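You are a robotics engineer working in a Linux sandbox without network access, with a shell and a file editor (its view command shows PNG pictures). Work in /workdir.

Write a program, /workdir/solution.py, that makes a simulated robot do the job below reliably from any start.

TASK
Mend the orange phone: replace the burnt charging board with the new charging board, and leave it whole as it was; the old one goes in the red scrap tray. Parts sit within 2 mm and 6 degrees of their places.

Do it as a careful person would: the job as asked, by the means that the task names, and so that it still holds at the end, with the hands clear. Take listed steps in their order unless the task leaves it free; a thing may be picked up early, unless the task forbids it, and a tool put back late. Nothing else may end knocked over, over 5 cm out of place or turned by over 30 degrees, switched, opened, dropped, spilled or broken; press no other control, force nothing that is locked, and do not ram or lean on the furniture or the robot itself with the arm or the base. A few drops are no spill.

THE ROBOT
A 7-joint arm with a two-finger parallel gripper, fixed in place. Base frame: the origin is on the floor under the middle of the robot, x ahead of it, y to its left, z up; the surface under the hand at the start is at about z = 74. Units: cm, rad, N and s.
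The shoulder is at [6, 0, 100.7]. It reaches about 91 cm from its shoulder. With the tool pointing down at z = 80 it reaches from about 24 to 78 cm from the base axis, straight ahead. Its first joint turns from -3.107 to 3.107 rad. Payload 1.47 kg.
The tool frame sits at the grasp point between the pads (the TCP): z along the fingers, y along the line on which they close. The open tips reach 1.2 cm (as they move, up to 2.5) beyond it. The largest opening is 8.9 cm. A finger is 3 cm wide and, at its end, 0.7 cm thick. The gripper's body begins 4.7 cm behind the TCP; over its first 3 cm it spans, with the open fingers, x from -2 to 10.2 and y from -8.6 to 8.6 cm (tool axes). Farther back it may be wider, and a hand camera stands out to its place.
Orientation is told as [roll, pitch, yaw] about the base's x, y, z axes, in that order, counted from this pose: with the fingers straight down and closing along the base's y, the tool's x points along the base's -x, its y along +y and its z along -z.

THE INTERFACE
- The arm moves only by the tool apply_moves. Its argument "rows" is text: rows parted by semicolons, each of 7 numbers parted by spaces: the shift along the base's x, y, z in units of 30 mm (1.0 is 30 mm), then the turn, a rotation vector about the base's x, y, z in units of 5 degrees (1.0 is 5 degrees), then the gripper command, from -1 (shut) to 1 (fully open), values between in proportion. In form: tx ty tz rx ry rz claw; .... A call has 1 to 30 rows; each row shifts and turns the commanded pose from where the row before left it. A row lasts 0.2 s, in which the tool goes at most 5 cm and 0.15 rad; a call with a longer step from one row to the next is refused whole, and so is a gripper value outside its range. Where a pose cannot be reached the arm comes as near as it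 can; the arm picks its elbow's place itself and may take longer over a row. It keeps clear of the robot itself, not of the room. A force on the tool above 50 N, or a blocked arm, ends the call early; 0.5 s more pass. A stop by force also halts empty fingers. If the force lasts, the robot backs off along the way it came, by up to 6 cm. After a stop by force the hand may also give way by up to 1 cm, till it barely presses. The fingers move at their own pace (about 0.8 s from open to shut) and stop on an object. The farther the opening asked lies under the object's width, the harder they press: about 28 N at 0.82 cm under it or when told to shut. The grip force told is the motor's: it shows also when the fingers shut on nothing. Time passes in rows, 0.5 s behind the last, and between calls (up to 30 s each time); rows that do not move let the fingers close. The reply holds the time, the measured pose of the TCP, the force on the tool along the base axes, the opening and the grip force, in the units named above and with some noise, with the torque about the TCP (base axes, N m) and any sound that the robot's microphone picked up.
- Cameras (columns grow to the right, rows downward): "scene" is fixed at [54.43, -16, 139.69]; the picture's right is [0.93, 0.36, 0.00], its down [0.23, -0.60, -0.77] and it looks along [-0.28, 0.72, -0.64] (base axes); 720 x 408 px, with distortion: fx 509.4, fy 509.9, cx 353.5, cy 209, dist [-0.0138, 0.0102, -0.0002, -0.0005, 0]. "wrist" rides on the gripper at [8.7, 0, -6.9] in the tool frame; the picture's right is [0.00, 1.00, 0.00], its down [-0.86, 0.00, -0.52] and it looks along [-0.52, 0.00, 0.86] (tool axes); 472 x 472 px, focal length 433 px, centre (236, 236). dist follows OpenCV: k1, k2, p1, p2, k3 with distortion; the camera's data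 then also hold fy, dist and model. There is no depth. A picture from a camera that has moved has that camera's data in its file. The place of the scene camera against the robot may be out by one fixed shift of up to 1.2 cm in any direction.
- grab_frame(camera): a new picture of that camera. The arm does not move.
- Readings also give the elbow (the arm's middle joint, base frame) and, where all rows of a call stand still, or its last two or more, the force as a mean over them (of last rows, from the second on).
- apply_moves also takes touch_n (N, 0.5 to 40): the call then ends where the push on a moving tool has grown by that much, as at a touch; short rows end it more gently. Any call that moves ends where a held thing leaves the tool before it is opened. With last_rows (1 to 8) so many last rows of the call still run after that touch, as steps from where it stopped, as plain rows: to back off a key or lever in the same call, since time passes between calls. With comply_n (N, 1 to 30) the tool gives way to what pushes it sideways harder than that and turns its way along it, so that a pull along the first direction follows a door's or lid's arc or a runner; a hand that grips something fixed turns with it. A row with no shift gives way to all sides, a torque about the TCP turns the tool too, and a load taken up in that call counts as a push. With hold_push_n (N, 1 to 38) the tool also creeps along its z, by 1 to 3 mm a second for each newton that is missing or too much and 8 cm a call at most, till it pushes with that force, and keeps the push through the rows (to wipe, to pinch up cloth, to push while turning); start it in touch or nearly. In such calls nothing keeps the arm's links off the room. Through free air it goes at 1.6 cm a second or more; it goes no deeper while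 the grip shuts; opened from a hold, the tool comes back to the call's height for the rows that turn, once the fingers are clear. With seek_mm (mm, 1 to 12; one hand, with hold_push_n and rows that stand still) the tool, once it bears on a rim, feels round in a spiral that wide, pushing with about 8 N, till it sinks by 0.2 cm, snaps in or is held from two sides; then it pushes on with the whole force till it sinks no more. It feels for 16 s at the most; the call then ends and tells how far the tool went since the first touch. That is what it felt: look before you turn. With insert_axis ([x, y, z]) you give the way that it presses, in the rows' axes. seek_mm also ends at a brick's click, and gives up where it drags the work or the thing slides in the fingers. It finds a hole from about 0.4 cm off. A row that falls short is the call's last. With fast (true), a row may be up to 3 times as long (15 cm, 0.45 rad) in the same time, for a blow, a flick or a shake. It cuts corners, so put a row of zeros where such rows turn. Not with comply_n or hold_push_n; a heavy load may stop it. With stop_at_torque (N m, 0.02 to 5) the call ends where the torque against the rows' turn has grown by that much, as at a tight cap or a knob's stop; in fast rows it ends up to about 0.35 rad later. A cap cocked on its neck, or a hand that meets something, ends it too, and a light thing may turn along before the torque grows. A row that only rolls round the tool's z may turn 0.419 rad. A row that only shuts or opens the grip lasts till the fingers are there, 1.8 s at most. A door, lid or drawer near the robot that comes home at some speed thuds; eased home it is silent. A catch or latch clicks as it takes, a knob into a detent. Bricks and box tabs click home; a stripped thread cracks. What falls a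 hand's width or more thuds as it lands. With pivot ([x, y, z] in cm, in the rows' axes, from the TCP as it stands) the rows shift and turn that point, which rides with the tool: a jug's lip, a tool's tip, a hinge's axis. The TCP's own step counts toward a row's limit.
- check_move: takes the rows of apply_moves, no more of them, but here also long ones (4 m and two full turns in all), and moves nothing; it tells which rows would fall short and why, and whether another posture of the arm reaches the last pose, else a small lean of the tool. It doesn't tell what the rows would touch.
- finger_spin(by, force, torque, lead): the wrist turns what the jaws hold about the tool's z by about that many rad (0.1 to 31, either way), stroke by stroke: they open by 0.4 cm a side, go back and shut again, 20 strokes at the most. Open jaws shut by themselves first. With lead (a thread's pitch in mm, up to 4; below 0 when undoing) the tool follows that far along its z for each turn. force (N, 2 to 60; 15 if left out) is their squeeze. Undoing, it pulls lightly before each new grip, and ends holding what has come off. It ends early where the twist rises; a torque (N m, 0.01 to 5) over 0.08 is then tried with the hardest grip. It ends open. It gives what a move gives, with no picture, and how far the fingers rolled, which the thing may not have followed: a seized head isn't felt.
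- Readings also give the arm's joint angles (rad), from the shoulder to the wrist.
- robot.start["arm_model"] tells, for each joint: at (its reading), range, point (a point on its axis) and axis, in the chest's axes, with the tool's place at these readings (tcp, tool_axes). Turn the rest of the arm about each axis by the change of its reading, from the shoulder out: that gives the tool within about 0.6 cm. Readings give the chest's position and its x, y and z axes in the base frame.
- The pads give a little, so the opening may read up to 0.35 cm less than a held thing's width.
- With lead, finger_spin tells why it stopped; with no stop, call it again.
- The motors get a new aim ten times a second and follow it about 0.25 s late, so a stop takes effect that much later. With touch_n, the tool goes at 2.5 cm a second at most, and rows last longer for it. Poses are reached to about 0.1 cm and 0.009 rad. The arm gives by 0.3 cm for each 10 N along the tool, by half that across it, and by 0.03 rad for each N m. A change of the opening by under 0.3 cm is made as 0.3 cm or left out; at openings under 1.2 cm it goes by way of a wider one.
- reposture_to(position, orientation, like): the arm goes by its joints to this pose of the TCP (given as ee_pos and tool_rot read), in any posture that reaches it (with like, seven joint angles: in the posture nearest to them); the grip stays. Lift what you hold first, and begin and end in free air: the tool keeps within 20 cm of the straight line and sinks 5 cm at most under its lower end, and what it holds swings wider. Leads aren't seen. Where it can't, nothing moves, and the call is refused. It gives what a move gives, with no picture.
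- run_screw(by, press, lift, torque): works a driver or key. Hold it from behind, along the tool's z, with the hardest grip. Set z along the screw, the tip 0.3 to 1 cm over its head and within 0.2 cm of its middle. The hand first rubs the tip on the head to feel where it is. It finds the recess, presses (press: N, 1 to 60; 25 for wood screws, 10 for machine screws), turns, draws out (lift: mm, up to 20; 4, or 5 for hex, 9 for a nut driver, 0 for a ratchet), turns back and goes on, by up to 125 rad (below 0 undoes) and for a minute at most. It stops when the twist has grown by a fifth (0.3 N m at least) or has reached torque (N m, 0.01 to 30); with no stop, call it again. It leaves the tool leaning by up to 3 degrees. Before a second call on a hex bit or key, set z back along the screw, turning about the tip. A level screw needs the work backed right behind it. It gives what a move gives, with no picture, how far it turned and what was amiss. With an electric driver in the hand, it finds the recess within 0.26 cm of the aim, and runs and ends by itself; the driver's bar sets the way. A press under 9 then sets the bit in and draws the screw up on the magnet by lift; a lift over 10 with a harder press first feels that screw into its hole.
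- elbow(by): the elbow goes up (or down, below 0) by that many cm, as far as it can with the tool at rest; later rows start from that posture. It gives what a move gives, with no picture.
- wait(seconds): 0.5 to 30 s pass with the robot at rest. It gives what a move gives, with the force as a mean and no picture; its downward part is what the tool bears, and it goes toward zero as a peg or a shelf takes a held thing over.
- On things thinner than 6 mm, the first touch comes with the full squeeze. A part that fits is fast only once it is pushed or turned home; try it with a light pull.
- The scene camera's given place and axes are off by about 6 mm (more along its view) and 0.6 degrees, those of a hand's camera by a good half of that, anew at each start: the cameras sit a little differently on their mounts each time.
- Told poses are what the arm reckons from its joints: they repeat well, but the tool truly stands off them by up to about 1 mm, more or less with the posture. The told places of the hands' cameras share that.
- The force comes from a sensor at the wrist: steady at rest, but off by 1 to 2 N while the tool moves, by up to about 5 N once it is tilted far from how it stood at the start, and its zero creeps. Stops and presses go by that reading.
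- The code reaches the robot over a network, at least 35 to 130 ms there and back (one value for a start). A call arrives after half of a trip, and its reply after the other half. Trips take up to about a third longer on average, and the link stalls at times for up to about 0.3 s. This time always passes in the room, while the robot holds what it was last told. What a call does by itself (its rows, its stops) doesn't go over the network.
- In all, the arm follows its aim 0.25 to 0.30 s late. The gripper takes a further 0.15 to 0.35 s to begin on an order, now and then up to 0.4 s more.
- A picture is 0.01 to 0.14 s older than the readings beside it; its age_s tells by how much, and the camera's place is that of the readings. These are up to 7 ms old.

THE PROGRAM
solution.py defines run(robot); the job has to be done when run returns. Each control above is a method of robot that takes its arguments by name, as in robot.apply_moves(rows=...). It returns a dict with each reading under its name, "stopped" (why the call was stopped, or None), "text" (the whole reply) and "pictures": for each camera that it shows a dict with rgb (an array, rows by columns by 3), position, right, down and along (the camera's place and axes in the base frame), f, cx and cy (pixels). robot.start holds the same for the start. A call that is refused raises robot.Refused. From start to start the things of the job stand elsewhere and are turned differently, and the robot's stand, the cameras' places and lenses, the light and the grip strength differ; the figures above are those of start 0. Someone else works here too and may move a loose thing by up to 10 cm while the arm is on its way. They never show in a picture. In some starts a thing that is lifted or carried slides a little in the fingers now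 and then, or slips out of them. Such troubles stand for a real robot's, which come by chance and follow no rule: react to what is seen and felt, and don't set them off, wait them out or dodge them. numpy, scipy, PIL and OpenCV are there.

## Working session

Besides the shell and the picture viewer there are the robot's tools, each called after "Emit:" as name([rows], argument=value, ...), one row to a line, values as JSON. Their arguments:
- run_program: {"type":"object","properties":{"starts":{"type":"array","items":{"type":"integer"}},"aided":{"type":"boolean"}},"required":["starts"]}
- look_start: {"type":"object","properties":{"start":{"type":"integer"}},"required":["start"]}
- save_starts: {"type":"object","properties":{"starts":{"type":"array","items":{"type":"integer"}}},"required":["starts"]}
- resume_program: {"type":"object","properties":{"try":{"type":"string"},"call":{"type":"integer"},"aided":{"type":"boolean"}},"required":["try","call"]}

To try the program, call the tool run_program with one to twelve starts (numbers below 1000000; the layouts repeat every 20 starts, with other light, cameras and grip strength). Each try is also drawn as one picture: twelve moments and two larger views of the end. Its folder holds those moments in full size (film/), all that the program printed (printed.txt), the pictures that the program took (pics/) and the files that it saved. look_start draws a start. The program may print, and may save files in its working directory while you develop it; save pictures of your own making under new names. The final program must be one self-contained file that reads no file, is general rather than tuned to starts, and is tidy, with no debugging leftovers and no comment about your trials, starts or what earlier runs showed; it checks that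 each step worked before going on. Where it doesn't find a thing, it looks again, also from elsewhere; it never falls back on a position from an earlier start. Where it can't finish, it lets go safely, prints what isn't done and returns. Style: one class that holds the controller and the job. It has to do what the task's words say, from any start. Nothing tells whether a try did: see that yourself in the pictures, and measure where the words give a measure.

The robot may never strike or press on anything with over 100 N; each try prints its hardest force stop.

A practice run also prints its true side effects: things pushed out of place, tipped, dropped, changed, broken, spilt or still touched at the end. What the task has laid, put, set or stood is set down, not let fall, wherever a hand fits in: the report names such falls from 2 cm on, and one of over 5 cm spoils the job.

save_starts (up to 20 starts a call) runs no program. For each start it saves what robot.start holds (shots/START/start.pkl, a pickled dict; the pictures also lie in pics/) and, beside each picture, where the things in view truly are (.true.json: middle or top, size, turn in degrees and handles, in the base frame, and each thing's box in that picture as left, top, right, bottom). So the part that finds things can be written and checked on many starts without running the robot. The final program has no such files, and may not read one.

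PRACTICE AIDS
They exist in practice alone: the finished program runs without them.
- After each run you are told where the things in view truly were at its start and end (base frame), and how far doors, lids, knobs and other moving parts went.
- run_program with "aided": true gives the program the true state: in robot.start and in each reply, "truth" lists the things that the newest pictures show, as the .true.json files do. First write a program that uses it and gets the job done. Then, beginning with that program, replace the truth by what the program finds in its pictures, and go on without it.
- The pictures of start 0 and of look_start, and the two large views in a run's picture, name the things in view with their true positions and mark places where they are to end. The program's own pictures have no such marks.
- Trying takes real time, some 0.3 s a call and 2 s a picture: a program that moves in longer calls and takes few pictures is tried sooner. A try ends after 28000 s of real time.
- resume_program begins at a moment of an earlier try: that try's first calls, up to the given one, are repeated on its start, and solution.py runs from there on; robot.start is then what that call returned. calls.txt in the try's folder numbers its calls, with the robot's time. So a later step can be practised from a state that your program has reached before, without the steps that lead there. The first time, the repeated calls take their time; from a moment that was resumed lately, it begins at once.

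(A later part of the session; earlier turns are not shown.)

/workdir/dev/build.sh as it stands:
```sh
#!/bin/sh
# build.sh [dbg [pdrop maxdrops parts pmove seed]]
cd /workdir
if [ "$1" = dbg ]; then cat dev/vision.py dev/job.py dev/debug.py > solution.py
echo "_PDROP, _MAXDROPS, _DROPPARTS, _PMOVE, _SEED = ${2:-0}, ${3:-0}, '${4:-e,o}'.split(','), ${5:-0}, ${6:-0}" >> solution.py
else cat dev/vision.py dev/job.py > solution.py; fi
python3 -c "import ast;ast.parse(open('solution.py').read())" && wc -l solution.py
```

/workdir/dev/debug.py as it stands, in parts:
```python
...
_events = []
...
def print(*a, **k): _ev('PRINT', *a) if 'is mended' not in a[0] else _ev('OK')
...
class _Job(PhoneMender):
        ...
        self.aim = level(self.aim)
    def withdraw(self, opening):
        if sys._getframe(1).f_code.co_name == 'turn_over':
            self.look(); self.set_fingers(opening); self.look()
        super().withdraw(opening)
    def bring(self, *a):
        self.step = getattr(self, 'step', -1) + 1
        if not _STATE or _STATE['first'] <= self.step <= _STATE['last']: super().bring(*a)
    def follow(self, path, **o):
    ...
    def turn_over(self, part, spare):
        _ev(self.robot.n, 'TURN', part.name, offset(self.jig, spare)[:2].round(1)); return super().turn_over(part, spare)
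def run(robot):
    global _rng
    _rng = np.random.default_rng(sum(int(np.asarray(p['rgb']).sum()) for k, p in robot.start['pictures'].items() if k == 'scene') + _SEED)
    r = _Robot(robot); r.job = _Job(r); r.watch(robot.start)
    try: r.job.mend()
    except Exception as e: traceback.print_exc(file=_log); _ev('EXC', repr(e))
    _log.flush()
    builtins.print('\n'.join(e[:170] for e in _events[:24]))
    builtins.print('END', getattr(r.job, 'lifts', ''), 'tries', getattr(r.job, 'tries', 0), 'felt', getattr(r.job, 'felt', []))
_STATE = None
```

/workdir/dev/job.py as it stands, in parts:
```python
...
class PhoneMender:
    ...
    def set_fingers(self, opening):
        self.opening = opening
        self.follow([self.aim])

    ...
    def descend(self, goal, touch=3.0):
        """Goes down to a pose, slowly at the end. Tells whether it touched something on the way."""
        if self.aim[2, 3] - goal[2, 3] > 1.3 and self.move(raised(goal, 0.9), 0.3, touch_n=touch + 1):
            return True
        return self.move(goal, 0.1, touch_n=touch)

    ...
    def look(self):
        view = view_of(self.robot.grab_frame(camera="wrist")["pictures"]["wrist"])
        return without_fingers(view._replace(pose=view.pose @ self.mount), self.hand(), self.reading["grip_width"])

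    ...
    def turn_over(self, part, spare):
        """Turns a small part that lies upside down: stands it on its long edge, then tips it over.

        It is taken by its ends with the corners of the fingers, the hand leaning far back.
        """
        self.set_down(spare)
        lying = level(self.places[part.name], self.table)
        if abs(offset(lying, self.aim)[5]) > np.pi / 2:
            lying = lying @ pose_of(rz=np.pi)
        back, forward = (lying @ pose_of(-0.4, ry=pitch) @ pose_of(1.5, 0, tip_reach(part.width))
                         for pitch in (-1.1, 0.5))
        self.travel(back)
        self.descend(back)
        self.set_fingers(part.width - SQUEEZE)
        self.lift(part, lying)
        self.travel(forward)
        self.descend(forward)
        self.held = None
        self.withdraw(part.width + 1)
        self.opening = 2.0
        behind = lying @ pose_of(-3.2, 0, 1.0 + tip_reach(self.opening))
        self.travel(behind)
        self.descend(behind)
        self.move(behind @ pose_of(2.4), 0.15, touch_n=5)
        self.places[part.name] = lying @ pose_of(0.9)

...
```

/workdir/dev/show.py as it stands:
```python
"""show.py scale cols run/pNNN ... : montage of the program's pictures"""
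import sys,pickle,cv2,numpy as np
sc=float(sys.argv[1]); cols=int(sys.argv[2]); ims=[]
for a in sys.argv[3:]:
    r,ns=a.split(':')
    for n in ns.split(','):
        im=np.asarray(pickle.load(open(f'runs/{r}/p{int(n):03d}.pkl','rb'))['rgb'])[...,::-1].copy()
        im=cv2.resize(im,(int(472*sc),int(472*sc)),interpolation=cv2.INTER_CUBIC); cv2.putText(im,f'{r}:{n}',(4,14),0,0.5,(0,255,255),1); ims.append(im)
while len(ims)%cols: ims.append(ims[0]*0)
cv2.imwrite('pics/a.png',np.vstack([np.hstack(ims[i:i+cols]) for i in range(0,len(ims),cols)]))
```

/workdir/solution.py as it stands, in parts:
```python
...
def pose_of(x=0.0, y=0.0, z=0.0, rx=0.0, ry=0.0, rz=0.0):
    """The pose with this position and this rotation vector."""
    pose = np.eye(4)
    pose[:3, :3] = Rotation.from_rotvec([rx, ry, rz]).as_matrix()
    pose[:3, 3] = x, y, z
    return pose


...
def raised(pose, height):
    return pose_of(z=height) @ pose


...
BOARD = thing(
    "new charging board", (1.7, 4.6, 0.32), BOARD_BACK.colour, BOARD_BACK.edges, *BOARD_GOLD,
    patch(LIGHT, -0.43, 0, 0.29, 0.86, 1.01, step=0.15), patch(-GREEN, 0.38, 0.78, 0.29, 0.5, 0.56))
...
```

Emit:
resume_program(try="025_start23", call=158, aided=true)

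```text
start 23: the program ran to its end; ended at 422 s after 85 calls; force stops 0; side effects: none; picture: runs/026_start23/film.png
truly, at the start (base frame, cm): new charging board middle [33.0, 26.8, 75.3], turned 54.0 degrees; orange back cover middle [30.4, 43.1, 77.1], turned -45.0 degrees; mend scrap top [14.5, 65.4, 74.4], turned -42.0 degrees; ribbed parts rest middle [37.9, 23.3, 74.5], turned -36.0 degrees
truly, at the end (base frame, cm): new charging board middle [33.0, 26.8, 75.3], turned 54.0 degrees; loudspeaker middle [19.2, 33.1, 74.2], turned 45.0 degrees; white battery middle [11.7, 40.6, 74.6], turned -45.0 degrees; inner frame middle [12.3, 41.1, 74.5], turned -45.0 degrees; orange back cover middle [21.4, 50.4, 74.5], turned -45.0 degrees; burnt charging board middle [27.1, 39.9, 76.8], turned -44.0 degrees; mend scrap top [14.5, 65.4, 74.4], turned -42.0 degrees; ribbed parts rest middle [37.9, 23.3, 74.5], turned -36.0 degrees; red scrap tray middle [14.5, 65.4, 75.2], turned -42.0 degrees; phone leaflet middle [45.0, 59.1, 87.3], turned -47.0 degrees
4 BACK loudspeaker [-14.5   0.2   0. ]
4 TILTED loudspeaker 180 [-14.5   0.2   0. ]
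14 TURN loudspeaker [-15.    5.2]
29 MOVED loudspeaker ([16.1, 36.2, 75.1], 45.0, 88) -> ([16.5, 35.6, 74.2], 44.0, 180)
48 BACK loudspeaker [-15.2   4.4   0. ]
48 TILTED loudspeaker 180 [-15.2   4.4   0. ]
58 TURN loudspeaker [-15.   0.]
82 MOVED loudspeaker ([19.9, 32.4, 74.8], 46.0, 90) -> ([19.2, 33.1, 74.2], 45.0, 0)
OK
END LLLL tries 2 felt []
```

```bash
cd /workdir && grep -E "PIC withdraw|TRUE loud|TOUCH" runs/026_start23/log.txt | cut -c1-150; python3 dev/show.py 1 4 026_start23:27,29,71,73
```

```text
        TRUE loudspeaker [20.1, 33.0, 74.2] -45.0 180 [74.0, 74.3]
10 t275 descend<straddle<straddle [20.01, 32.99, 76.2] tip 73.96 F [-0.1, 0.0, 0.4] w 5.21 ff 0.0 q7 0.4  TOUCH
17 t290 descend<set_down<turn_over<turn_over [15.95, 36.4, 76.35] tip 73.97 F [0.0, -0.2, 0.6] w 4.2 ff 23.0 q7 -1.0  TOUCH
26 t314 descend<turn_over<turn_over [14.37, 37.8, 76.76] tip 74.38 F [0.8, -0.4, 2.7] w 4.2 ff 21.7 q7 -0.4  TOUCH
27 PIC withdraw<turn_over<turn_over
        TRUE loudspeaker [16.1, 36.2, 75.1] 45.0 88 [74.3, 75.9]
29 PIC withdraw<turn_over<turn_over
        TRUE loudspeaker [16.5, 35.6, 74.2] 44.0 180 [74.0, 74.3]
55 t363 descend<straddle<straddle [16.4, 35.56, 76.21] tip 73.97 F [0.3, -0.1, 0.2] w 5.16 ff 0.6 q7 -1.0  TOUCH
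61 t375 descend<set_down<turn_over<turn_over [19.62, 32.62, 76.35] tip 73.97 F [0.2, -0.1, 0.3] w 4.2 ff 24.0 q7 -1.1  TOUCH
70 t399 descend<turn_over<turn_over [18.2, 34.17, 76.79] tip 74.41 F [0.9, 0.1, 2.6] w 4.2 ff 22.8 q7 -0.5  TOUCH
71 PIC withdraw<turn_over<turn_over
        TRUE loudspeaker [20.0, 32.5, 75.1] 45.0 88 [74.3, 76.0]
73 PIC withdraw<turn_over<turn_over
        TRUE loudspeaker [19.9, 32.4, 74.8] 46.0 90 [74.0, 75.6]
        TRUE loudspeaker [19.2, 33.1, 74.2] 45.0 0 [74.0, 74.3]
```

View /workdir/pics/a.png

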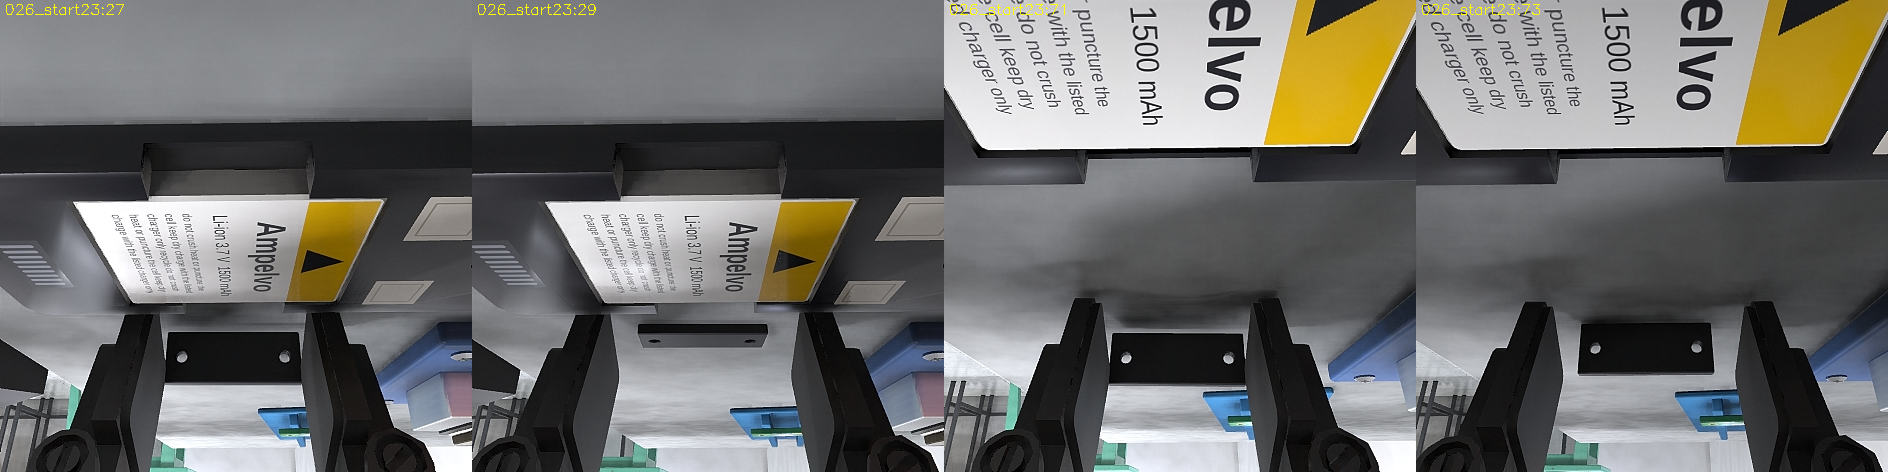

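```bash
cd /workdir && python3 - <<'EOF'
s=open('dev/job.py').read()
s=s.replace("lying @ pose_of(-0.4, ry=pitch)","lying @ pose_of(0.25 - part.length / 2, ry=pitch)").replace("for pitch in (-1.1, 0.5))","for pitch in (-1.17, 0.42))")
s=s.replace("        self.descend(forward)\n","        self.descend(raised(forward, 1.0))\n").replace("pose_of(-3.2, 0, 1.0","pose_of(-3.3, 0, 1.0").replace("lying @ pose_of(0.9)","lying @ pose_of(0.5)")
open('dev/job.py','w').write(s)
s=open('dev/debug.py').read()
s=s.replace("""        if not _STATE or _STATE['first'] <= self.step <= _STATE['last']: super().bring(*a)""","""        part, arrived, deliver = a; todo = [1] if self.step in _FLIP else []
        def flip(part, spare):
            if not todo: return deliver(part, spare)
            todo.pop(); self.turn_over(part, self.jig @ pose_of(-15.5, -5 * (part is BOARD), rz=np.pi / 2))
        if not _STATE or _STATE['first'] <= self.step <= _STATE['last']: super().bring(part, arrived, flip)""")
s=s.replace("self.look(); self.set_fingers(opening); self.look()","self.look(); self.set_fingers(opening); self.look(); self.robot.touched.add('loudspeaker')")
s+="_FLIP = ()\n"
open('dev/debug.py','w').write(s)
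EOF
dev/build.sh dbg; echo "_FLIP = (2, 4)" >> solution.py
```

```text
1140 solution.py
```

Emit:
run_program(starts=[27,32,39,28], aided=true)

```text
start 27: the program ran to its end; ended at 656 s after 407 calls; force stops 0; side effects: none; picture: runs/027_start27/film.png
truly, at the start (base frame, cm): new charging board middle [43.4, 1.2, 75.3], turned 39.0 degrees; inner frame middle [47.0, 14.0, 77.0], turned -90.0 degrees; orange back cover middle [47.0, 14.0, 77.1], turned -90.0 degrees; mend scrap top [51.5, 41.0, 74.4], turned -87.0 degrees; phone leaflet middle [70.5, 11.9, 87.3], turned -94.0 degrees; red scrap tray middle [51.5, 41.0, 75.2], turned -87.0 degrees; ribbed parts rest middle [47.2, -3.5, 74.5], turned -51.0 degrees
truly, at the end (base frame, cm): inner frame middle [47.0, 14.0, 77.0], turned -90.0 degrees; orange back cover middle [47.0, 14.0, 77.1], turned -90.0 degrees; burnt charging board middle [51.4, 41.0, 74.6], turned 93.0 degrees; mend scrap top [51.5, 41.0, 74.4], turned -87.0 degrees; phone leaflet middle [70.5, 11.9, 87.3], turned -94.0 degrees; ribbed parts rest middle [47.2, -3.5, 74.5], turned -51.0 degrees; red scrap tray middle [51.5, 41.0, 75.2], turned -87.0 degrees
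74 TURN loudspeaker [-15.5   0. ]
101 BACK loudspeaker [-15.5   0.2   0. ]
111 TURN loudspeaker [-15.   -3.5]
188 TURN new charging board [-15.5  -5. ]
213 MOVED new charging board ([31.7, 8.4, 74.8], 0.0, 90) -> ([31.7, 8.9, 74.2], 0.0, 180)
215 BACK new charging board [-15.4  -5.1   0. ]
215 TILTED new charging board 180 [-15.4  -5.1   0. ]
224 TURN new charging board [-15.    0.5]
249 MOVED new charging board ([32.1, 13.8, 74.8], 0.0, 90) -> ([32.1, 14.7, 74.2], 0.0, 0)
OK
END baILLLLbuNNNNNLIba tries 11 felt [0.0, 0.04, 0.0, 0.02, 0.0]

start 32: the program ran to its end; ended at 613 s after 375 calls; force stops 0; side effects: none; picture: runs/027_start32/film.png
truly, at the start (base frame, cm): new charging board middle [40.5, -10.6, 75.3], turned -3.0 degrees; orange back cover middle [47.0, 4.0, 77.1], turned -90.0 degrees; mend scrap top [51.5, 31.0, 74.4], turned -87.0 degrees; ribbed parts rest middle [40.2, -16.6, 74.5], turned -93.0 degrees; phone leaflet middle [66.9, -3.7, 87.3], turned -86.0 degrees
truly, at the end (base frame, cm): inner frame middle [47.0, 4.0, 77.0], turned -90.0 degrees; orange back cover middle [47.0, 4.0, 77.1], turned -90.0 degrees; burnt charging board middle [51.4, 30.9, 74.6], turned 93.0 degrees; mend scrap top [51.5, 31.0, 74.4], turned -87.0 degrees; phone leaflet middle [66.9, -3.7, 87.3], turned -86.0 degrees; ribbed parts rest middle [40.2, -16.6, 74.5], turned -93.0 degrees; red scrap tray middle [51.5, 31.0, 75.2], turned -87.0 degrees
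76 TURN loudspeaker [-15.5   0. ]
77 STOP travel<set_down<turn_over<turn_over<flip loudspeaker [34.36, 4.0, 80.3] stopped in row 10: the held thing left t
139 TURN new charging board [-15.5  -5. ]
164 MOVED new charging board ([31.6, -1.7, 74.8], 0.0, 90) -> ([31.6, -0.6, 74.2], 0.0, 180)
166 BACK new charging board [-15.4  -4.6   0. ]
166 TILTED new charging board 180 [-15.4  -4.6   0. ]
179 TURN new charging board [-15.   5.]
204 MOVED new charging board ([32.1, 8.5, 74.8], -1.0, 90) -> ([32.0, 9.2, 74.2], 0.0, 0)
245 GRASP loudspeaker turn 0 shift -0.0 lean 0 BLOCKED
258 GRASP loudspeaker turn 90 shift 0.0 lean 0 ok
OK
END baILbuNNNNNLLIba tries 12 felt [0.03, 0.03, -0.03, 0.02, 0.01]

start 39: the program ran to its end; ended at 695 s after 411 calls; force stops 0; side effects: none; picture: runs/027_start39/film.png
truly, at the start (base frame, cm): new charging board middle [27.9, 30.8, 75.3], turned 70.0 degrees; orange back cover middle [26.9, 46.7, 77.1], turned -45.0 degrees; mend scrap top [10.9, 68.9, 74.4], turned -42.0 degrees; red scrap tray middle [10.9, 68.9, 75.2], turned -42.0 degrees
truly, at the end (base frame, cm): inner frame middle [26.9, 46.7, 77.0], turned -45.0 degrees; orange back cover middle [26.9, 46.7, 77.1], turned -45.0 degrees; burnt charging board middle [10.7, 68.7, 74.6], turned 138.0 degrees; mend scrap top [11.0, 69.0, 74.4], turned -42.0 degrees; phone leaflet middle [48.5, 53.4, 87.3], turned -47.0 degrees; ribbed parts rest middle [33.6, 28.7, 74.5], turned -20.0 degrees; red scrap tray middle [11.0, 69.0, 75.2], turned -42.0 degrees
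76 TURN loudspeaker [-15.5   0. ]
103 BACK loudspeaker [-15.5   0.1   0. ]
103 TILTED loudspeaker 180 [-15.5   0.1   0. ]
114 TURN loudspeaker [-15.   -3.5]
125 STOP travel<turn_over<turn_over loudspeaker [17.64, 34.65, 80.77] stopped in row 13: the held thing left t
187 TURN new charging board [-15.5  -5. ]
211 MOVED new charging board ([19.5, 31.9, 74.9], 46.0, 90) -> ([18.9, 32.4, 74.5], 43.0, 165)
213 BACK new charging board [-15.7  -4.4   0.3]
213 TILTED new charging board 165 [-15.7  -4.4   0.3]
222 GRASP new charging board turn -1 shift 0.0 lean 3 ok
233 BACK new charging board [-11.3   1.7   0. ]
245 TURN new charging board [-15.   17.3]
270 MOVED new charging board ([4.6, 47.7, 74.8], 44.0, 90) -> ([4.0, 48.3, 74.2], 45.0, 0)
OK
END baILLLLbuNNNNNNLIba tries 12 felt [0.0, 0.04, 0.0, 0.01, 0.01]

start 28: the program ran to its end; ended at 646 s after 379 calls; force stops 0; side effects: none; picture: runs/027_start28/film.png
truly, at the start (base frame, cm): new charging board middle [46.7, 14.7, 75.3], turned 59.0 degrees; orange back cover middle [41.0, 32.5, 77.1], turned -45.0 degrees; mend scrap top [25.1, 54.8, 74.4], turned -42.0 degrees; ribbed parts rest middle [51.9, 11.6, 74.5], turned -31.0 degrees
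truly, at the end (base frame, cm): inner frame middle [41.0, 32.5, 77.0], turned -45.0 degrees; orange back cover middle [41.0, 32.5, 77.1], turned -45.0 degrees; burnt charging board middle [25.2, 54.8, 74.6], turned 138.0 degrees; mend scrap top [25.1, 54.8, 74.4], turned -42.0 degrees; phone leaflet middle [59.9, 44.4, 87.3], turned -51.0 degrees; ribbed parts rest middle [51.9, 11.6, 74.5], turned -31.0 degrees; red scrap tray middle [25.1, 54.8, 75.2], turned -42.0 degrees
73 TURN loudspeaker [-15.5   0. ]
100 BACK loudspeaker [-15.5   0.4   0. ]
100 TILTED loudspeaker 180 [-15.5   0.4   0. ]
111 TURN loudspeaker [-15.   -3.2]
184 TURN new charging board [-15.5  -5. ]
209 MOVED new charging board ([34.2, 17.7, 74.8], 45.0, 90) -> ([33.7, 18.2, 74.2], 45.0, 180)
211 BACK new charging board [-15.3  -4.9   0. ]
211 TILTED new charging board 180 [-15.3  -4.9   0. ]
220 TURN new charging board [-15.   1.]
245 MOVED new charging board ([30.4, 22.3, 74.8], 45.0, 90) -> ([29.9, 22.8, 74.2], 45.0, 0)
OK
END baILLLLbuNNNNNLIba tries 11 felt [0.02, 0.02, -0.02, -0.01, 0.01]
```

```bash
cd /workdir && python3 - <<'EOF'
s=open('dev/debug.py').read()
a=s.index("    def withdraw(self, opening):"); b=s.index("    def bring(self, *a):")
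s=s[:a]+s[b:]
s=s.replace("builtins.print('\\n'.join(e[:170] for e in _events[:24]))","builtins.print(' | '.join(e[:150].replace(' charging board', '').replace('stopped in row', 'row').replace(': the held thing left', ' SLIP') for e in _events[:40]))")
open('dev/debug.py','w').write(s)
EOF
dev/build.sh dbg 0.5 4 e,o 0.15 1
```

```text
1136 solution.py
```

Emit:
run_program(starts=[20,21,23,24,26,29,30,31], aided=true)

```text
start 20: the program ran to its end; ended at 557 s after 378 calls; force stops 0; side effects: none; picture: runs/028_start20/film.png
truly, at the start (base frame, cm): new charging board middle [54.0, 29.5, 75.3], turned 39.0 degrees; orange back cover middle [41.0, 39.6, 77.1], turned -45.0 degrees; mend scrap top [25.1, 61.9, 74.4], turned -42.0 degrees; ribbed parts rest middle [57.8, 24.8, 74.5], turned -51.0 degrees
truly, at the end (base frame, cm): inner frame middle [41.0, 39.6, 77.0], turned -45.0 degrees; orange back cover middle [41.0, 39.6, 77.1], turned -45.0 degrees; burnt charging board middle [25.1, 61.8, 74.6], turned -42.0 degrees; mend scrap top [25.1, 61.9, 74.4], turned -42.0 degrees; phone leaflet middle [54.8, 56.6, 87.3], turned -48.0 degrees; ribbed parts rest middle [57.8, 24.8, 74.5], turned -51.0 degrees; red scrap tray middle [25.1, 61.9, 75.2], turned -42.0 degrees
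33 INJECT back cover [-0.8  9.2] | 46 MOVED orange back cover ([34.4, 45.2, 74.9], -37.0, 8) -> ([28.4, 48.7, 74.6], -32.0, 0) | 48 MOVED orange back cover ([28.4, 48.7, 74.6], -32.0, 0) -> ([27.5, 49.3, 74.5], -31.0, 0) | 80 INJECT inner frame [-5.5 -7.3] | 95 TILTED inner frame 28 [-3.9 -5.2  1.3] | 106 INJECT inner frame [-5.9 -9.7] | 122 TILTED inner frame 9 [-4.5 -6.3  0.5] | 131 GRASP inner frame turn 0 shift 0.0 lean 9 BLOCKED | 138 TILTED inner frame 9 [-4.5 -6.3  0.5] | 149 GRASP inner frame turn 0 shift 3.5 lean 9 ok | 152 INJECT inner frame [-12.3 -15. ] | FAKEMOVE loudspeaker 8.0 | OK
END baIIILbuNLIba tries 11 felt [-0.06, 0.05, 0.03, 0.02, 0.01]

start 21: the program ran to its end; ended at 963 s after 572 calls; force stops 0; side effects: none; picture: runs/028_start21/film.png
truly, at the start (base frame, cm): new charging board middle [44.1, -5.6, 75.3], turned 19.0 degrees; inner frame middle [47.0, 4.0, 77.0], turned -90.0 degrees; orange back cover middle [47.0, 4.0, 77.1], turned -90.0 degrees; mend scrap top [51.5, 31.0, 74.4], turned -87.0 degrees; ribbed parts rest middle [46.1, -11.3, 74.5], turned -71.0 degrees; phone leaflet middle [70.7, 2.0, 87.3], turned -93.0 degrees
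truly, at the end (base frame, cm): white battery middle [46.2, 4.0, 77.2], turned -90.0 degrees; inner frame middle [47.0, 4.0, 77.0], turned -90.0 degrees; orange back cover middle [47.5, 10.4, 76.2], turned -109.0 degrees; burnt charging board middle [51.3, 31.1, 74.6], turned 93.0 degrees; mend scrap top [51.5, 31.0, 74.4], turned -87.0 degrees; ribbed parts rest middle [46.1, -11.3, 74.5], turned -71.0 degrees; phone leaflet middle [70.7, 2.0, 87.3], turned -93.0 degrees; red scrap tray middle [51.5, 31.0, 75.2], turned -87.0 degrees
FAKEMOVE inner frame 2.5 | 146 INJECT new [-3.2 -7.7] | FAKEMOVE inner frame 1.9 | 287 INJECT back cover [-0.1  1.1] | 302 TILTED back cover 36 [-0.   4.9  1.8] | 302 DRAG back cover 0.0 | 311 TILTED back cover 36 [-0.   4.8  1.8] | 311 DRAG back cover 1.6 | 318 MOVED orange back cover ([46.9, 9.1, 76.2], -84.0, 36) -> ([46.4, 8.8, 76.2], -88.0, 36) | 320 TILTED back cover 36 [-0.5  4.5  1.8] | 320 DRAG back cover 0.0 | 329 TILTED back cover 36 [-0.5  4.4  1.8] | 329 DRAG back cover 1.6 | 338 TILTED back cover 36 [-0.6  4.3  1.8] | 338 DRAG back cover 3.1 | 345 MOVED orange back cover ([46.3, 8.6, 76.2], -89.0, 36) -> ([46.2, 8.0, 76.4], -83.0, 36) | 347 TILTED back cover 36 [-0.7  3.7  2. ] | 347 DRAG back cover 0.0 | 356 TILTED back cover 36 [-0.7  3.7  2. ] | 356 DRAG back cover 1.6 | 365 TILTED back cover 36 [-0.8  3.7  1.9] | 365 DRAG back cover 3.1 | 370 STOP withdraw<drag<drag None [46.27, 5.23, 81.64] row 2 SLIP th | 375 TILTED back cover 36 [-0.8  3.7  1.9] | 375 DRAG back cover 4.7 | 384 TILTED back cover 35 [-0.3  3.6  1.9] | 384 DRAG back cover 6.3 | 393 TILTED back cover 36 [-0.3  3.7  1.9] | 393 DRAG back cover 7.9 | 402 TILTED back cover 35 [-0.4  3.6  1.9] | 402 DRAG back cover 9.4 | 411 TILTED back cover 36 [-0.2  3.6  1.9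] | 411 DRAG back cover 11.0 | 420 TILTED back cover 34 [-0.1  3.6  2. ] | 420 DRAG back cover 12.6 | 430 TILTED back cover 36 [-0.1  3.7  1.9] | 430 DRAG back cover 14.1 | 439 TILTED back cover 35 [-0.4  3.6  2. ] | 439 DRAG back cover 15.7 | 448 TILTED back cover 36 [-0.2  3.7  1.9]
END baILbuNNLIbaba tries 10 felt [-0.01, 0.03, -0.02, 0.02]

start 23: the program ran to its end; ended at 696 s after 343 calls; force stops 0; side effects: none; picture: runs/028_start23/film.png
truly, at the start (base frame, cm): new charging board middle [33.0, 26.8, 75.3], turned 54.0 degrees; orange back cover middle [30.4, 43.1, 77.1], turned -45.0 degrees; mend scrap top [14.5, 65.4, 74.4], turned -42.0 degrees; ribbed parts rest middle [37.9, 23.3, 74.5], turned -36.0 degrees
truly, at the end (base frame, cm): loudspeaker middle [27.2, 39.9, 77.2], turned -44.0 degrees; white battery middle [23.9, 43.9, 75.9], turned -43.0 degrees; inner frame middle [24.6, 44.4, 75.7], turned -43.0 degrees; orange back cover middle [21.5, 50.3, 74.5], turned -45.0 degrees; burnt charging board middle [27.2, 39.9, 76.8], turned -44.0 degrees; mend scrap top [14.5, 65.4, 74.4], turned -42.0 degrees; phone leaflet middle [45.0, 59.1, 87.3], turned -47.0 degrees; red scrap tray middle [14.5, 65.4, 75.2], turned -42.0 degrees; ribbed parts rest middle [37.9, 23.3, 74.5], turned -36.0 degrees
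52 INJECT inner frame [-4.5  3.5] | 67 TILTED inner frame 28 [-2.1  5.3  1.3] | 73 GRASP inner frame turn -0 shift -0.0 lean 28 BLOCKED | 80 TILTED inner frame 28 [-2.1  5.3  1.3] | 86 GRASP inner frame turn -0 shift 3.5 lean 28 BLOCKED | 93 TILTED inner frame 28 [-2.1  5.3  1.3] | 99 GRASP inner frame turn -0 shift -3.5 lean 28 BLOCKED | 106 TILTED inner frame 28 [-2.1  5.3  1.3] | 106 DRAG inner frame 0.0 | 116 TILTED inner frame 28 [-2.1  5.1  1.3] | 116 DRAG inner frame 1.6 | 125 TILTED inner frame 28 [-2.5  5.2  1.3] | 125 DRAG inner frame 3.1 | 134 TILTED inner frame 28 [-2.5  5.1  1.3] | 134 DRAG inner frame 4.7 | 143 TILTED inner frame 28 [-2.3  5.1  1.2] | 143 DRAG inner frame 6.3 | 153 TILTED inner frame 28 [-2.4  5.1  1.2] | 153 DRAG inner frame 7.9 | 162 TILTED inner frame 28 [-2.8  5.1  1.3] | 162 DRAG inner frame 9.4 | 172 TILTED inner frame 28 [-2.8  5.1  1.3] | 172 DRAG inner frame 11.0 | 181 TILTED inner frame 28 [-2.6  5.1  1.2] | 181 DRAG inner frame 12.6 | 190 TILTED inner frame 28 [-2.6  5.1  1.2] | 190 DRAG inner frame 14.1 | 199 TILTED inner frame 28 [-2.9  5.1  1.3] | 199 DRAG inner frame 15.7 | 208 TILTED inner frame 28 [-2.9  5.1  1.3] | 208 DRAG inner frame 17.3 | 217 TILTED inner frame 28 [-2.7  5.1  1.2] | 217 DRAG inner frame 18.8 | 226 TILTED inner frame 28 [-2.7  5.1  1.3] | 226 DRAG inner frame 20.4 | 235 TILTED inner frame 28 [-3.1  5.1  1.3] | 235 DRAG inner frame 22.0 | 244 TILTED inner frame 28 [-3.1  5.1  1.3] | 244 DRAG inner frame 23.6 | 253 TILTED inner frame 28 [-2.8  5.1  1.3]
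END baI tries 5 felt [-0.07]

start 24: the program ran to its end; ended at 780 s after 492 calls; force stops 0; side effects: none; picture: runs/028_start24/film.png
truly, at the start (base frame, cm): new charging board middle [34.3, 23.6, 75.3], turned 28.0 degrees; inner frame middle [33.9, 39.6, 77.0], turned -45.0 degrees; orange back cover middle [33.9, 39.6, 77.1], turned -45.0 degrees; mend scrap top [18.0, 61.9, 74.4], turned -42.0 degrees; ribbed parts rest middle [37.1, 18.3, 74.5], turned -62.0 degrees; phone leaflet middle [49.8, 54.0, 87.3], turned -45.0 degrees; red scrap tray middle [18.0, 61.9, 75.2], turned -42.0 degrees
truly, at the end (base frame, cm): inner frame middle [33.9, 39.6, 77.0], turned -45.0 degrees; orange back cover middle [33.9, 39.6, 77.1], turned -45.0 degrees; burnt charging board middle [17.8, 61.8, 74.6], turned 138.0 degrees; mend scrap top [18.0, 61.9, 74.4], turned -42.0 degrees; phone leaflet middle [49.8, 54.0, 87.3], turned -45.0 degrees; ribbed parts rest middle [37.1, 18.3, 74.5], turned -62.0 degrees; red scrap tray middle [18.0, 61.9, 75.2], turned -42.0 degrees
33 INJECT back cover [-1.3 11.5] | 85 INJECT loudspeaker [-8.1  0. ] | 100 TILTED loudspeaker 6 [-6.6  0.1  2.6] | 111 INJECT loudspeaker [-8.6  1.2] | 135 STOP set_fingers None [28.44, 35.58, 79.35] row 1 SLIP th | 139 MOVED loudspeaker ([29.0, 34.7, 76.7], -56.0, 3) -> ([28.6, 35.2, 76.7], -55.0, 3) | 153 INJECT loudspeaker [-11.1   0.2] | 168 BACK loudspeaker [-10.2   0.3   0. ] | 173 GRASP loudspeaker turn 0 shift 0.0 lean 0 BLOCKED | 179 BACK loudspeaker [-10.2   0.3   0. ] | 184 GRASP loudspeaker turn 90 shift -0.0 lean 0 BLOCKED | 190 BACK loudspeaker [-10.2   0.3   0. ] | 197 GRASP loudspeaker turn 0 shift 1.0 lean 0 ok | 208 BACK loudspeaker [-14.4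  -0.1   0. ] | 208 TILTED loudspeaker 180 [-14.4  -0.1   0. ] | 218 TURN loudspeaker [-15.    5.3] | 266 STOP travel<set_down<lay_in_tray<flip burnt [30.44, 36.48, 80.05] row 1 SLIP th | 423 GRASP back cover turn 0 shift 0.0 lean 0 BLOCKED | 437 GRASP back cover turn 0 shift 3.6 lean 0 ok | FAKEMOVE back cover 5.4 | OK
END baILLLLLLbubuNLIbaba tries 18 felt [-0.03, 0.01, 0.0, 0.03, 0.01]

start 26: the program ran to its end; ended at 624 s after 403 calls; force stops 0; side effects: none; picture: runs/028_start26/film.png
truly, at the start (base frame, cm): new charging board middle [44.4, -6.9, 75.3], turned -1.0 degrees; inner frame middle [47.0, 9.0, 77.0], turned -90.0 degrees; orange back cover middle [47.0, 9.0, 77.1], turned -90.0 degrees; mend scrap top [51.5, 36.0, 74.4], turned -87.0 degrees; phone leaflet middle [65.1, 1.0, 87.3], turned -91.0 degrees; ribbed parts rest middle [44.3, -12.9, 74.5], turned -91.0 degrees
truly, at the end (base frame, cm): inner frame middle [47.0, 9.0, 77.0], turned -90.0 degrees; orange back cover middle [47.0, 9.0, 77.1], turned -90.0 degrees; burnt charging board middle [51.4, 36.1, 74.6], turned 93.0 degrees; mend scrap top [51.5, 36.0, 74.4], turned -87.0 degrees; phone leaflet middle [65.1, 1.0, 87.3], turned -91.0 degrees; ribbed parts rest middle [44.3, -12.9, 74.5], turned -91.0 degrees; red scrap tray middle [51.5, 36.0, 75.2], turned -87.0 degrees
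29 INJECT back cover [-0.9 12. ] | 50 INJECT inner frame [-8.7  7.3] | 65 TILTED inner frame 10 [-6.9  6.   1.1] | 71 GRASP inner frame turn -0 shift 0.0 lean 1 BLOCKED | 78 TILTED inner frame 10 [-6.9  6.   1. ] | 86 GRASP inner frame turn -0 shift 3.4 lean 1 ok | 168 INJECT new [-4.6  0. ] | 183 TILTED new 25 [-3.8 -0.2  3.1] | 191 GRASP new turn -1 shift -0.0 lean 1 ok | 194 INJECT new [-9.6  5.3] | 214 GRASP new turn 0 shift 0.0 lean 0 BLOCKED | 228 GRASP new turn 90 shift 0.0 lean 0 ok | 242 GRASP new turn 0 shift 1.0 lean 0 BLOCKED | 252 GRASP new turn 0 shift -1.0 lean 0 BLOCKED | 265 GRASP new turn 90 shift 1.8 lean 0 ok | OK
END baIILbuNNNNLIba tries 17 felt [0.04, 0.01, -0.03, -0.03, 0.0]

start 29: the program ran to its end; ended at 797 s after 502 calls; force stops 0; side effects: none; picture: runs/028_start29/film.png
truly, at the start (base frame, cm): new charging board middle [45.2, 37.8, 75.3], turned 64.0 degrees; orange back cover middle [33.9, 46.7, 77.1], turned -45.0 degrees; mend scrap top [18.0, 68.9, 74.4], turned -42.0 degrees; ribbed parts rest middle [50.6, 35.2, 74.5], turned -26.0 degrees
truly, at the end (base frame, cm): inner frame middle [33.9, 46.7, 77.0], turned -45.0 degrees; orange back cover middle [33.9, 46.7, 77.1], turned -45.0 degrees; burnt charging board middle [17.9, 68.9, 74.6], turned 138.0 degrees; mend scrap top [18.0, 69.0, 74.4], turned -42.0 degrees; phone leaflet middle [46.3, 67.2, 87.3], turned -50.0 degrees; ribbed parts rest middle [50.6, 35.2, 74.5], turned -26.0 degrees; red scrap tray middle [18.0, 69.0, 75.2], turned -42.0 degrees
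FAKEMOVE loudspeaker 9.2 | 142 INJECT new [-2.5 -4.8] | 157 BACK new [-2.7 -8.4  0. ] | FAKEMOVE new 1.8 | 182 BACK new [ 4.  -8.5  0. ] | 182 TILTED new 180 [ 4.  -8.5  0. ] | 190 GRASP new turn -90 shift 1.8 lean 0 ok | 193 INJECT new [-1.  -0.9] | 212 GRASP new turn 0 shift 0.0 lean 0 BLOCKED | 223 GRASP new turn -90 shift 0.0 lean 0 BLOCKED | 238 GRASP new turn 0 shift 1.0 lean 0 ok | 241 INJECT new [-6.5 -4.7] | 261 GRASP new turn 0 shift 0.0 lean 0 BLOCKED | 271 GRASP new turn 90 shift 0.0 lean 0 BLOCKED | 285 GRASP new turn 0 shift 1.0 lean 0 ok | FAKEMOVE new 6.0 | 314 INJECT new [-9.2  0. ] | 329 TILTED new 18 [-12.3  -0.1   0.3] | 338 GRASP new turn 0 shift 0.0 lean 1 ok | OK
END baILbuNNNNNNNLIba tries 19 felt [0.02, 0.01, -0.02, 0.0, -0.01]

start 30: the program ran to its end; ended at 2497 s after 1895 calls; force stops 0; side effects: none; picture: runs/028_start30/film.png
truly, at the start (base frame, cm): new charging board middle [35.4, 25.6, 75.3], turned 30.0 degrees; orange back cover middle [33.9, 39.6, 77.1], turned -45.0 degrees; mend scrap top [18.0, 61.9, 74.4], turned -42.0 degrees; red scrap tray middle [18.0, 61.9, 75.2], turned -42.0 degrees; ribbed parts rest middle [38.4, 20.4, 74.5], turned -60.0 degrees; phone leaflet middle [49.8, 57.1, 87.3], turned -44.0 degrees
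truly, at the end (base frame, cm): new charging board middle [49.8, 43.5, 74.2], turned 90.0 degrees; loudspeaker middle [59.2, 31.5, 74.2], turned 45.0 degrees; white battery middle [49.4, 26.7, 74.6], turned 135.0 degrees; inner frame middle [48.9, 26.2, 74.5], turned 135.0 degrees; orange back cover middle [44.0, 33.3, 74.5], turned 135.0 degrees; burnt charging board middle [18.9, 60.2, 74.6], turned -42.0 degrees; mend scrap top [18.0, 61.9, 74.4], turned -42.0 degrees; phone leaflet middle [52.7, 60.9, 87.3], turned -45.0 degrees; ribbed parts rest middle [38.4, 20.4, 74.5], turned -60.0 degrees; red scrap tray middle [18.0, 61.9, 75.2], turned -42.0 degrees
108 GRASP loudspeaker turn -180 shift 0.0 lean 0 ok | 168 INJECT burnt [ -4.4 -27. ] | 222 GRASP new turn -90 shift 0.0 lean 0 ok | 317 INJECT new [-6.3 -3.1] | 345 INJECT new [-5.1 -0.9] | 587 INJECT new [-8.9  3.7] | FAKEMOVE new 8.5 | FAKEMOVE new 8.3 | 972 MOVED phone leaflet ([49.8, 57.1, 87.3], -44.0, 0) -> ([52.2, 62.1, 87.5], -45.0, 2) | 974 MOVED phone leaflet ([52.2, 62.1, 87.5], -45.0, 2) -> ([51.9, 61.8, 87.3], -45.0, 0) | 976 MOVED phone leaflet ([51.9, 61.8, 87.3], -45.0, 0) -> ([50.3, 64.8, 87.9], -45.0, 5) | 978 MOVED phone leaflet ([50.3, 64.8, 87.9], -45.0, 5) -> ([49.5, 64.1, 87.3], -45.0, 0) | 1363 STOP travel<set_down<put_on_pins<flip new [45.06, 43.15, 80.09] row 5 SLIP th | 1382 GRASP new turn 0 shift -0.0 lean 0 BLOCKED | 1393 GRASP new turn 90 shift -0.0 lean 0 BLOCKED | 1407 GRASP new turn 0 shift 1.0 lean 0 ok | FAKEMOVE new 6.7 | 1571 GRASP new turn -180 shift -0.0 lean 0 ok | FAKEMOVE new 9.6 | 1580 MOVED phone leaflet ([49.5, 64.1, 87.3], -45.0, 0) -> ([51.0, 60.4, 87.3], -40.0, 0) | 1582 MOVED phone leaflet ([51.0, 60.4, 87.3], -40.0, 0) -> ([54.7, 59.7, 87.5], -45.0, 2) | 1584 MOVED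 phone leaflet ([54.7, 59.7, 87.5], -45.0, 2) -> ([52.9, 62.2, 87.8], -45.0, 4) | 1586 MOVED phone leaflet ([52.9, 62.2, 87.8], -45.0, 4) -> ([52.7, 60.9, 87.3], -45.0, 0) | FAKEMOVE new 2.7 | 1854 STOP travel<line_up<put_on_pins<flip new [44.21, 45.45, 80.07] row 4 SLIP th | 1871 GRASP new turn 0 shift 0.0 lean 0 BLOCKED | 1887 GRASP new turn 90 shift 0.0 lean 0 ok | PRINT Stopped: the new doesn't get to its place. | PRINT Not done: fit the new board, refit the loudspeaker, refit the inner frame, refit the back cover.
END baILbuNNNNNNNNNNNNNNNNNNNNNNNNNNN tries 34 felt [0.01]

start 31: the program ran to its end; ended at 650 s after 430 calls; force stops 0; side effects: none; picture: runs/028_start31/film.png
truly, at the start (base frame, cm): new charging board middle [48.0, 24.2, 75.3], turned 61.0 degrees; orange back cover middle [41.0, 32.5, 77.1], turned -45.0 degrees; mend scrap top [25.1, 54.8, 74.4], turned -42.0 degrees; red scrap tray middle [25.1, 54.8, 75.2], turned -42.0 degrees; phone leaflet middle [54.9, 53.3, 87.3], turned -47.0 degrees; ribbed parts rest middle [53.3, 21.3, 74.5], turned -29.0 degrees
truly, at the end (base frame, cm): inner frame middle [41.0, 32.5, 77.0], turned -45.0 degrees; orange back cover middle [41.0, 32.5, 77.1], turned -45.0 degrees; burnt charging board middle [24.9, 54.7, 74.6], turned 138.0 degrees; mend scrap top [25.1, 54.8, 74.4], turned -42.0 degrees; ribbed parts rest middle [53.3, 21.3, 74.5], turned -29.0 degrees; phone leaflet middle [54.9, 53.3, 87.3], turned -47.0 degrees; red scrap tray middle [25.1, 54.8, 75.2], turned -42.0 degrees
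33 INJECT back cover [-1.  10.4] | 48 TILTED back cover 8 [-1.1  7.6  0.5] | 57 GRASP back cover turn 0 shift 0.0 lean 8 BLOCKED | 64 TILTED back cover 8 [-1.1  7.6  0.5] | 70 GRASP back cover turn 0 shift 3.6 lean 8 BLOCKED | 77 TILTED back cover 8 [-1.1  7.6  0.5] | 85 GRASP back cover turn 0 shift -3.6 lean 8 ok | 88 INJECT back cover [-2.6 16.8] | 143 INJECT loudspeaker [-9.  0.] | 262 MOVED loudspeaker ([32.5, 24.0, 74.2], -45.0, 0) -> ([28.3, 29.1, 74.2], -47.0, 0) | 280 INJECT loudspeaker [-6.3  1.6] | 295 TILTED loudspeaker 14 [-9.6  3.5  0.5] | 302 GRASP loudspeaker turn 90 shift -0.0 lean 6 ok | OK
END babaILLbuNLLLIba tries 15 felt [-0.04, 0.03, 0.0, 0.03, 0.03]
```

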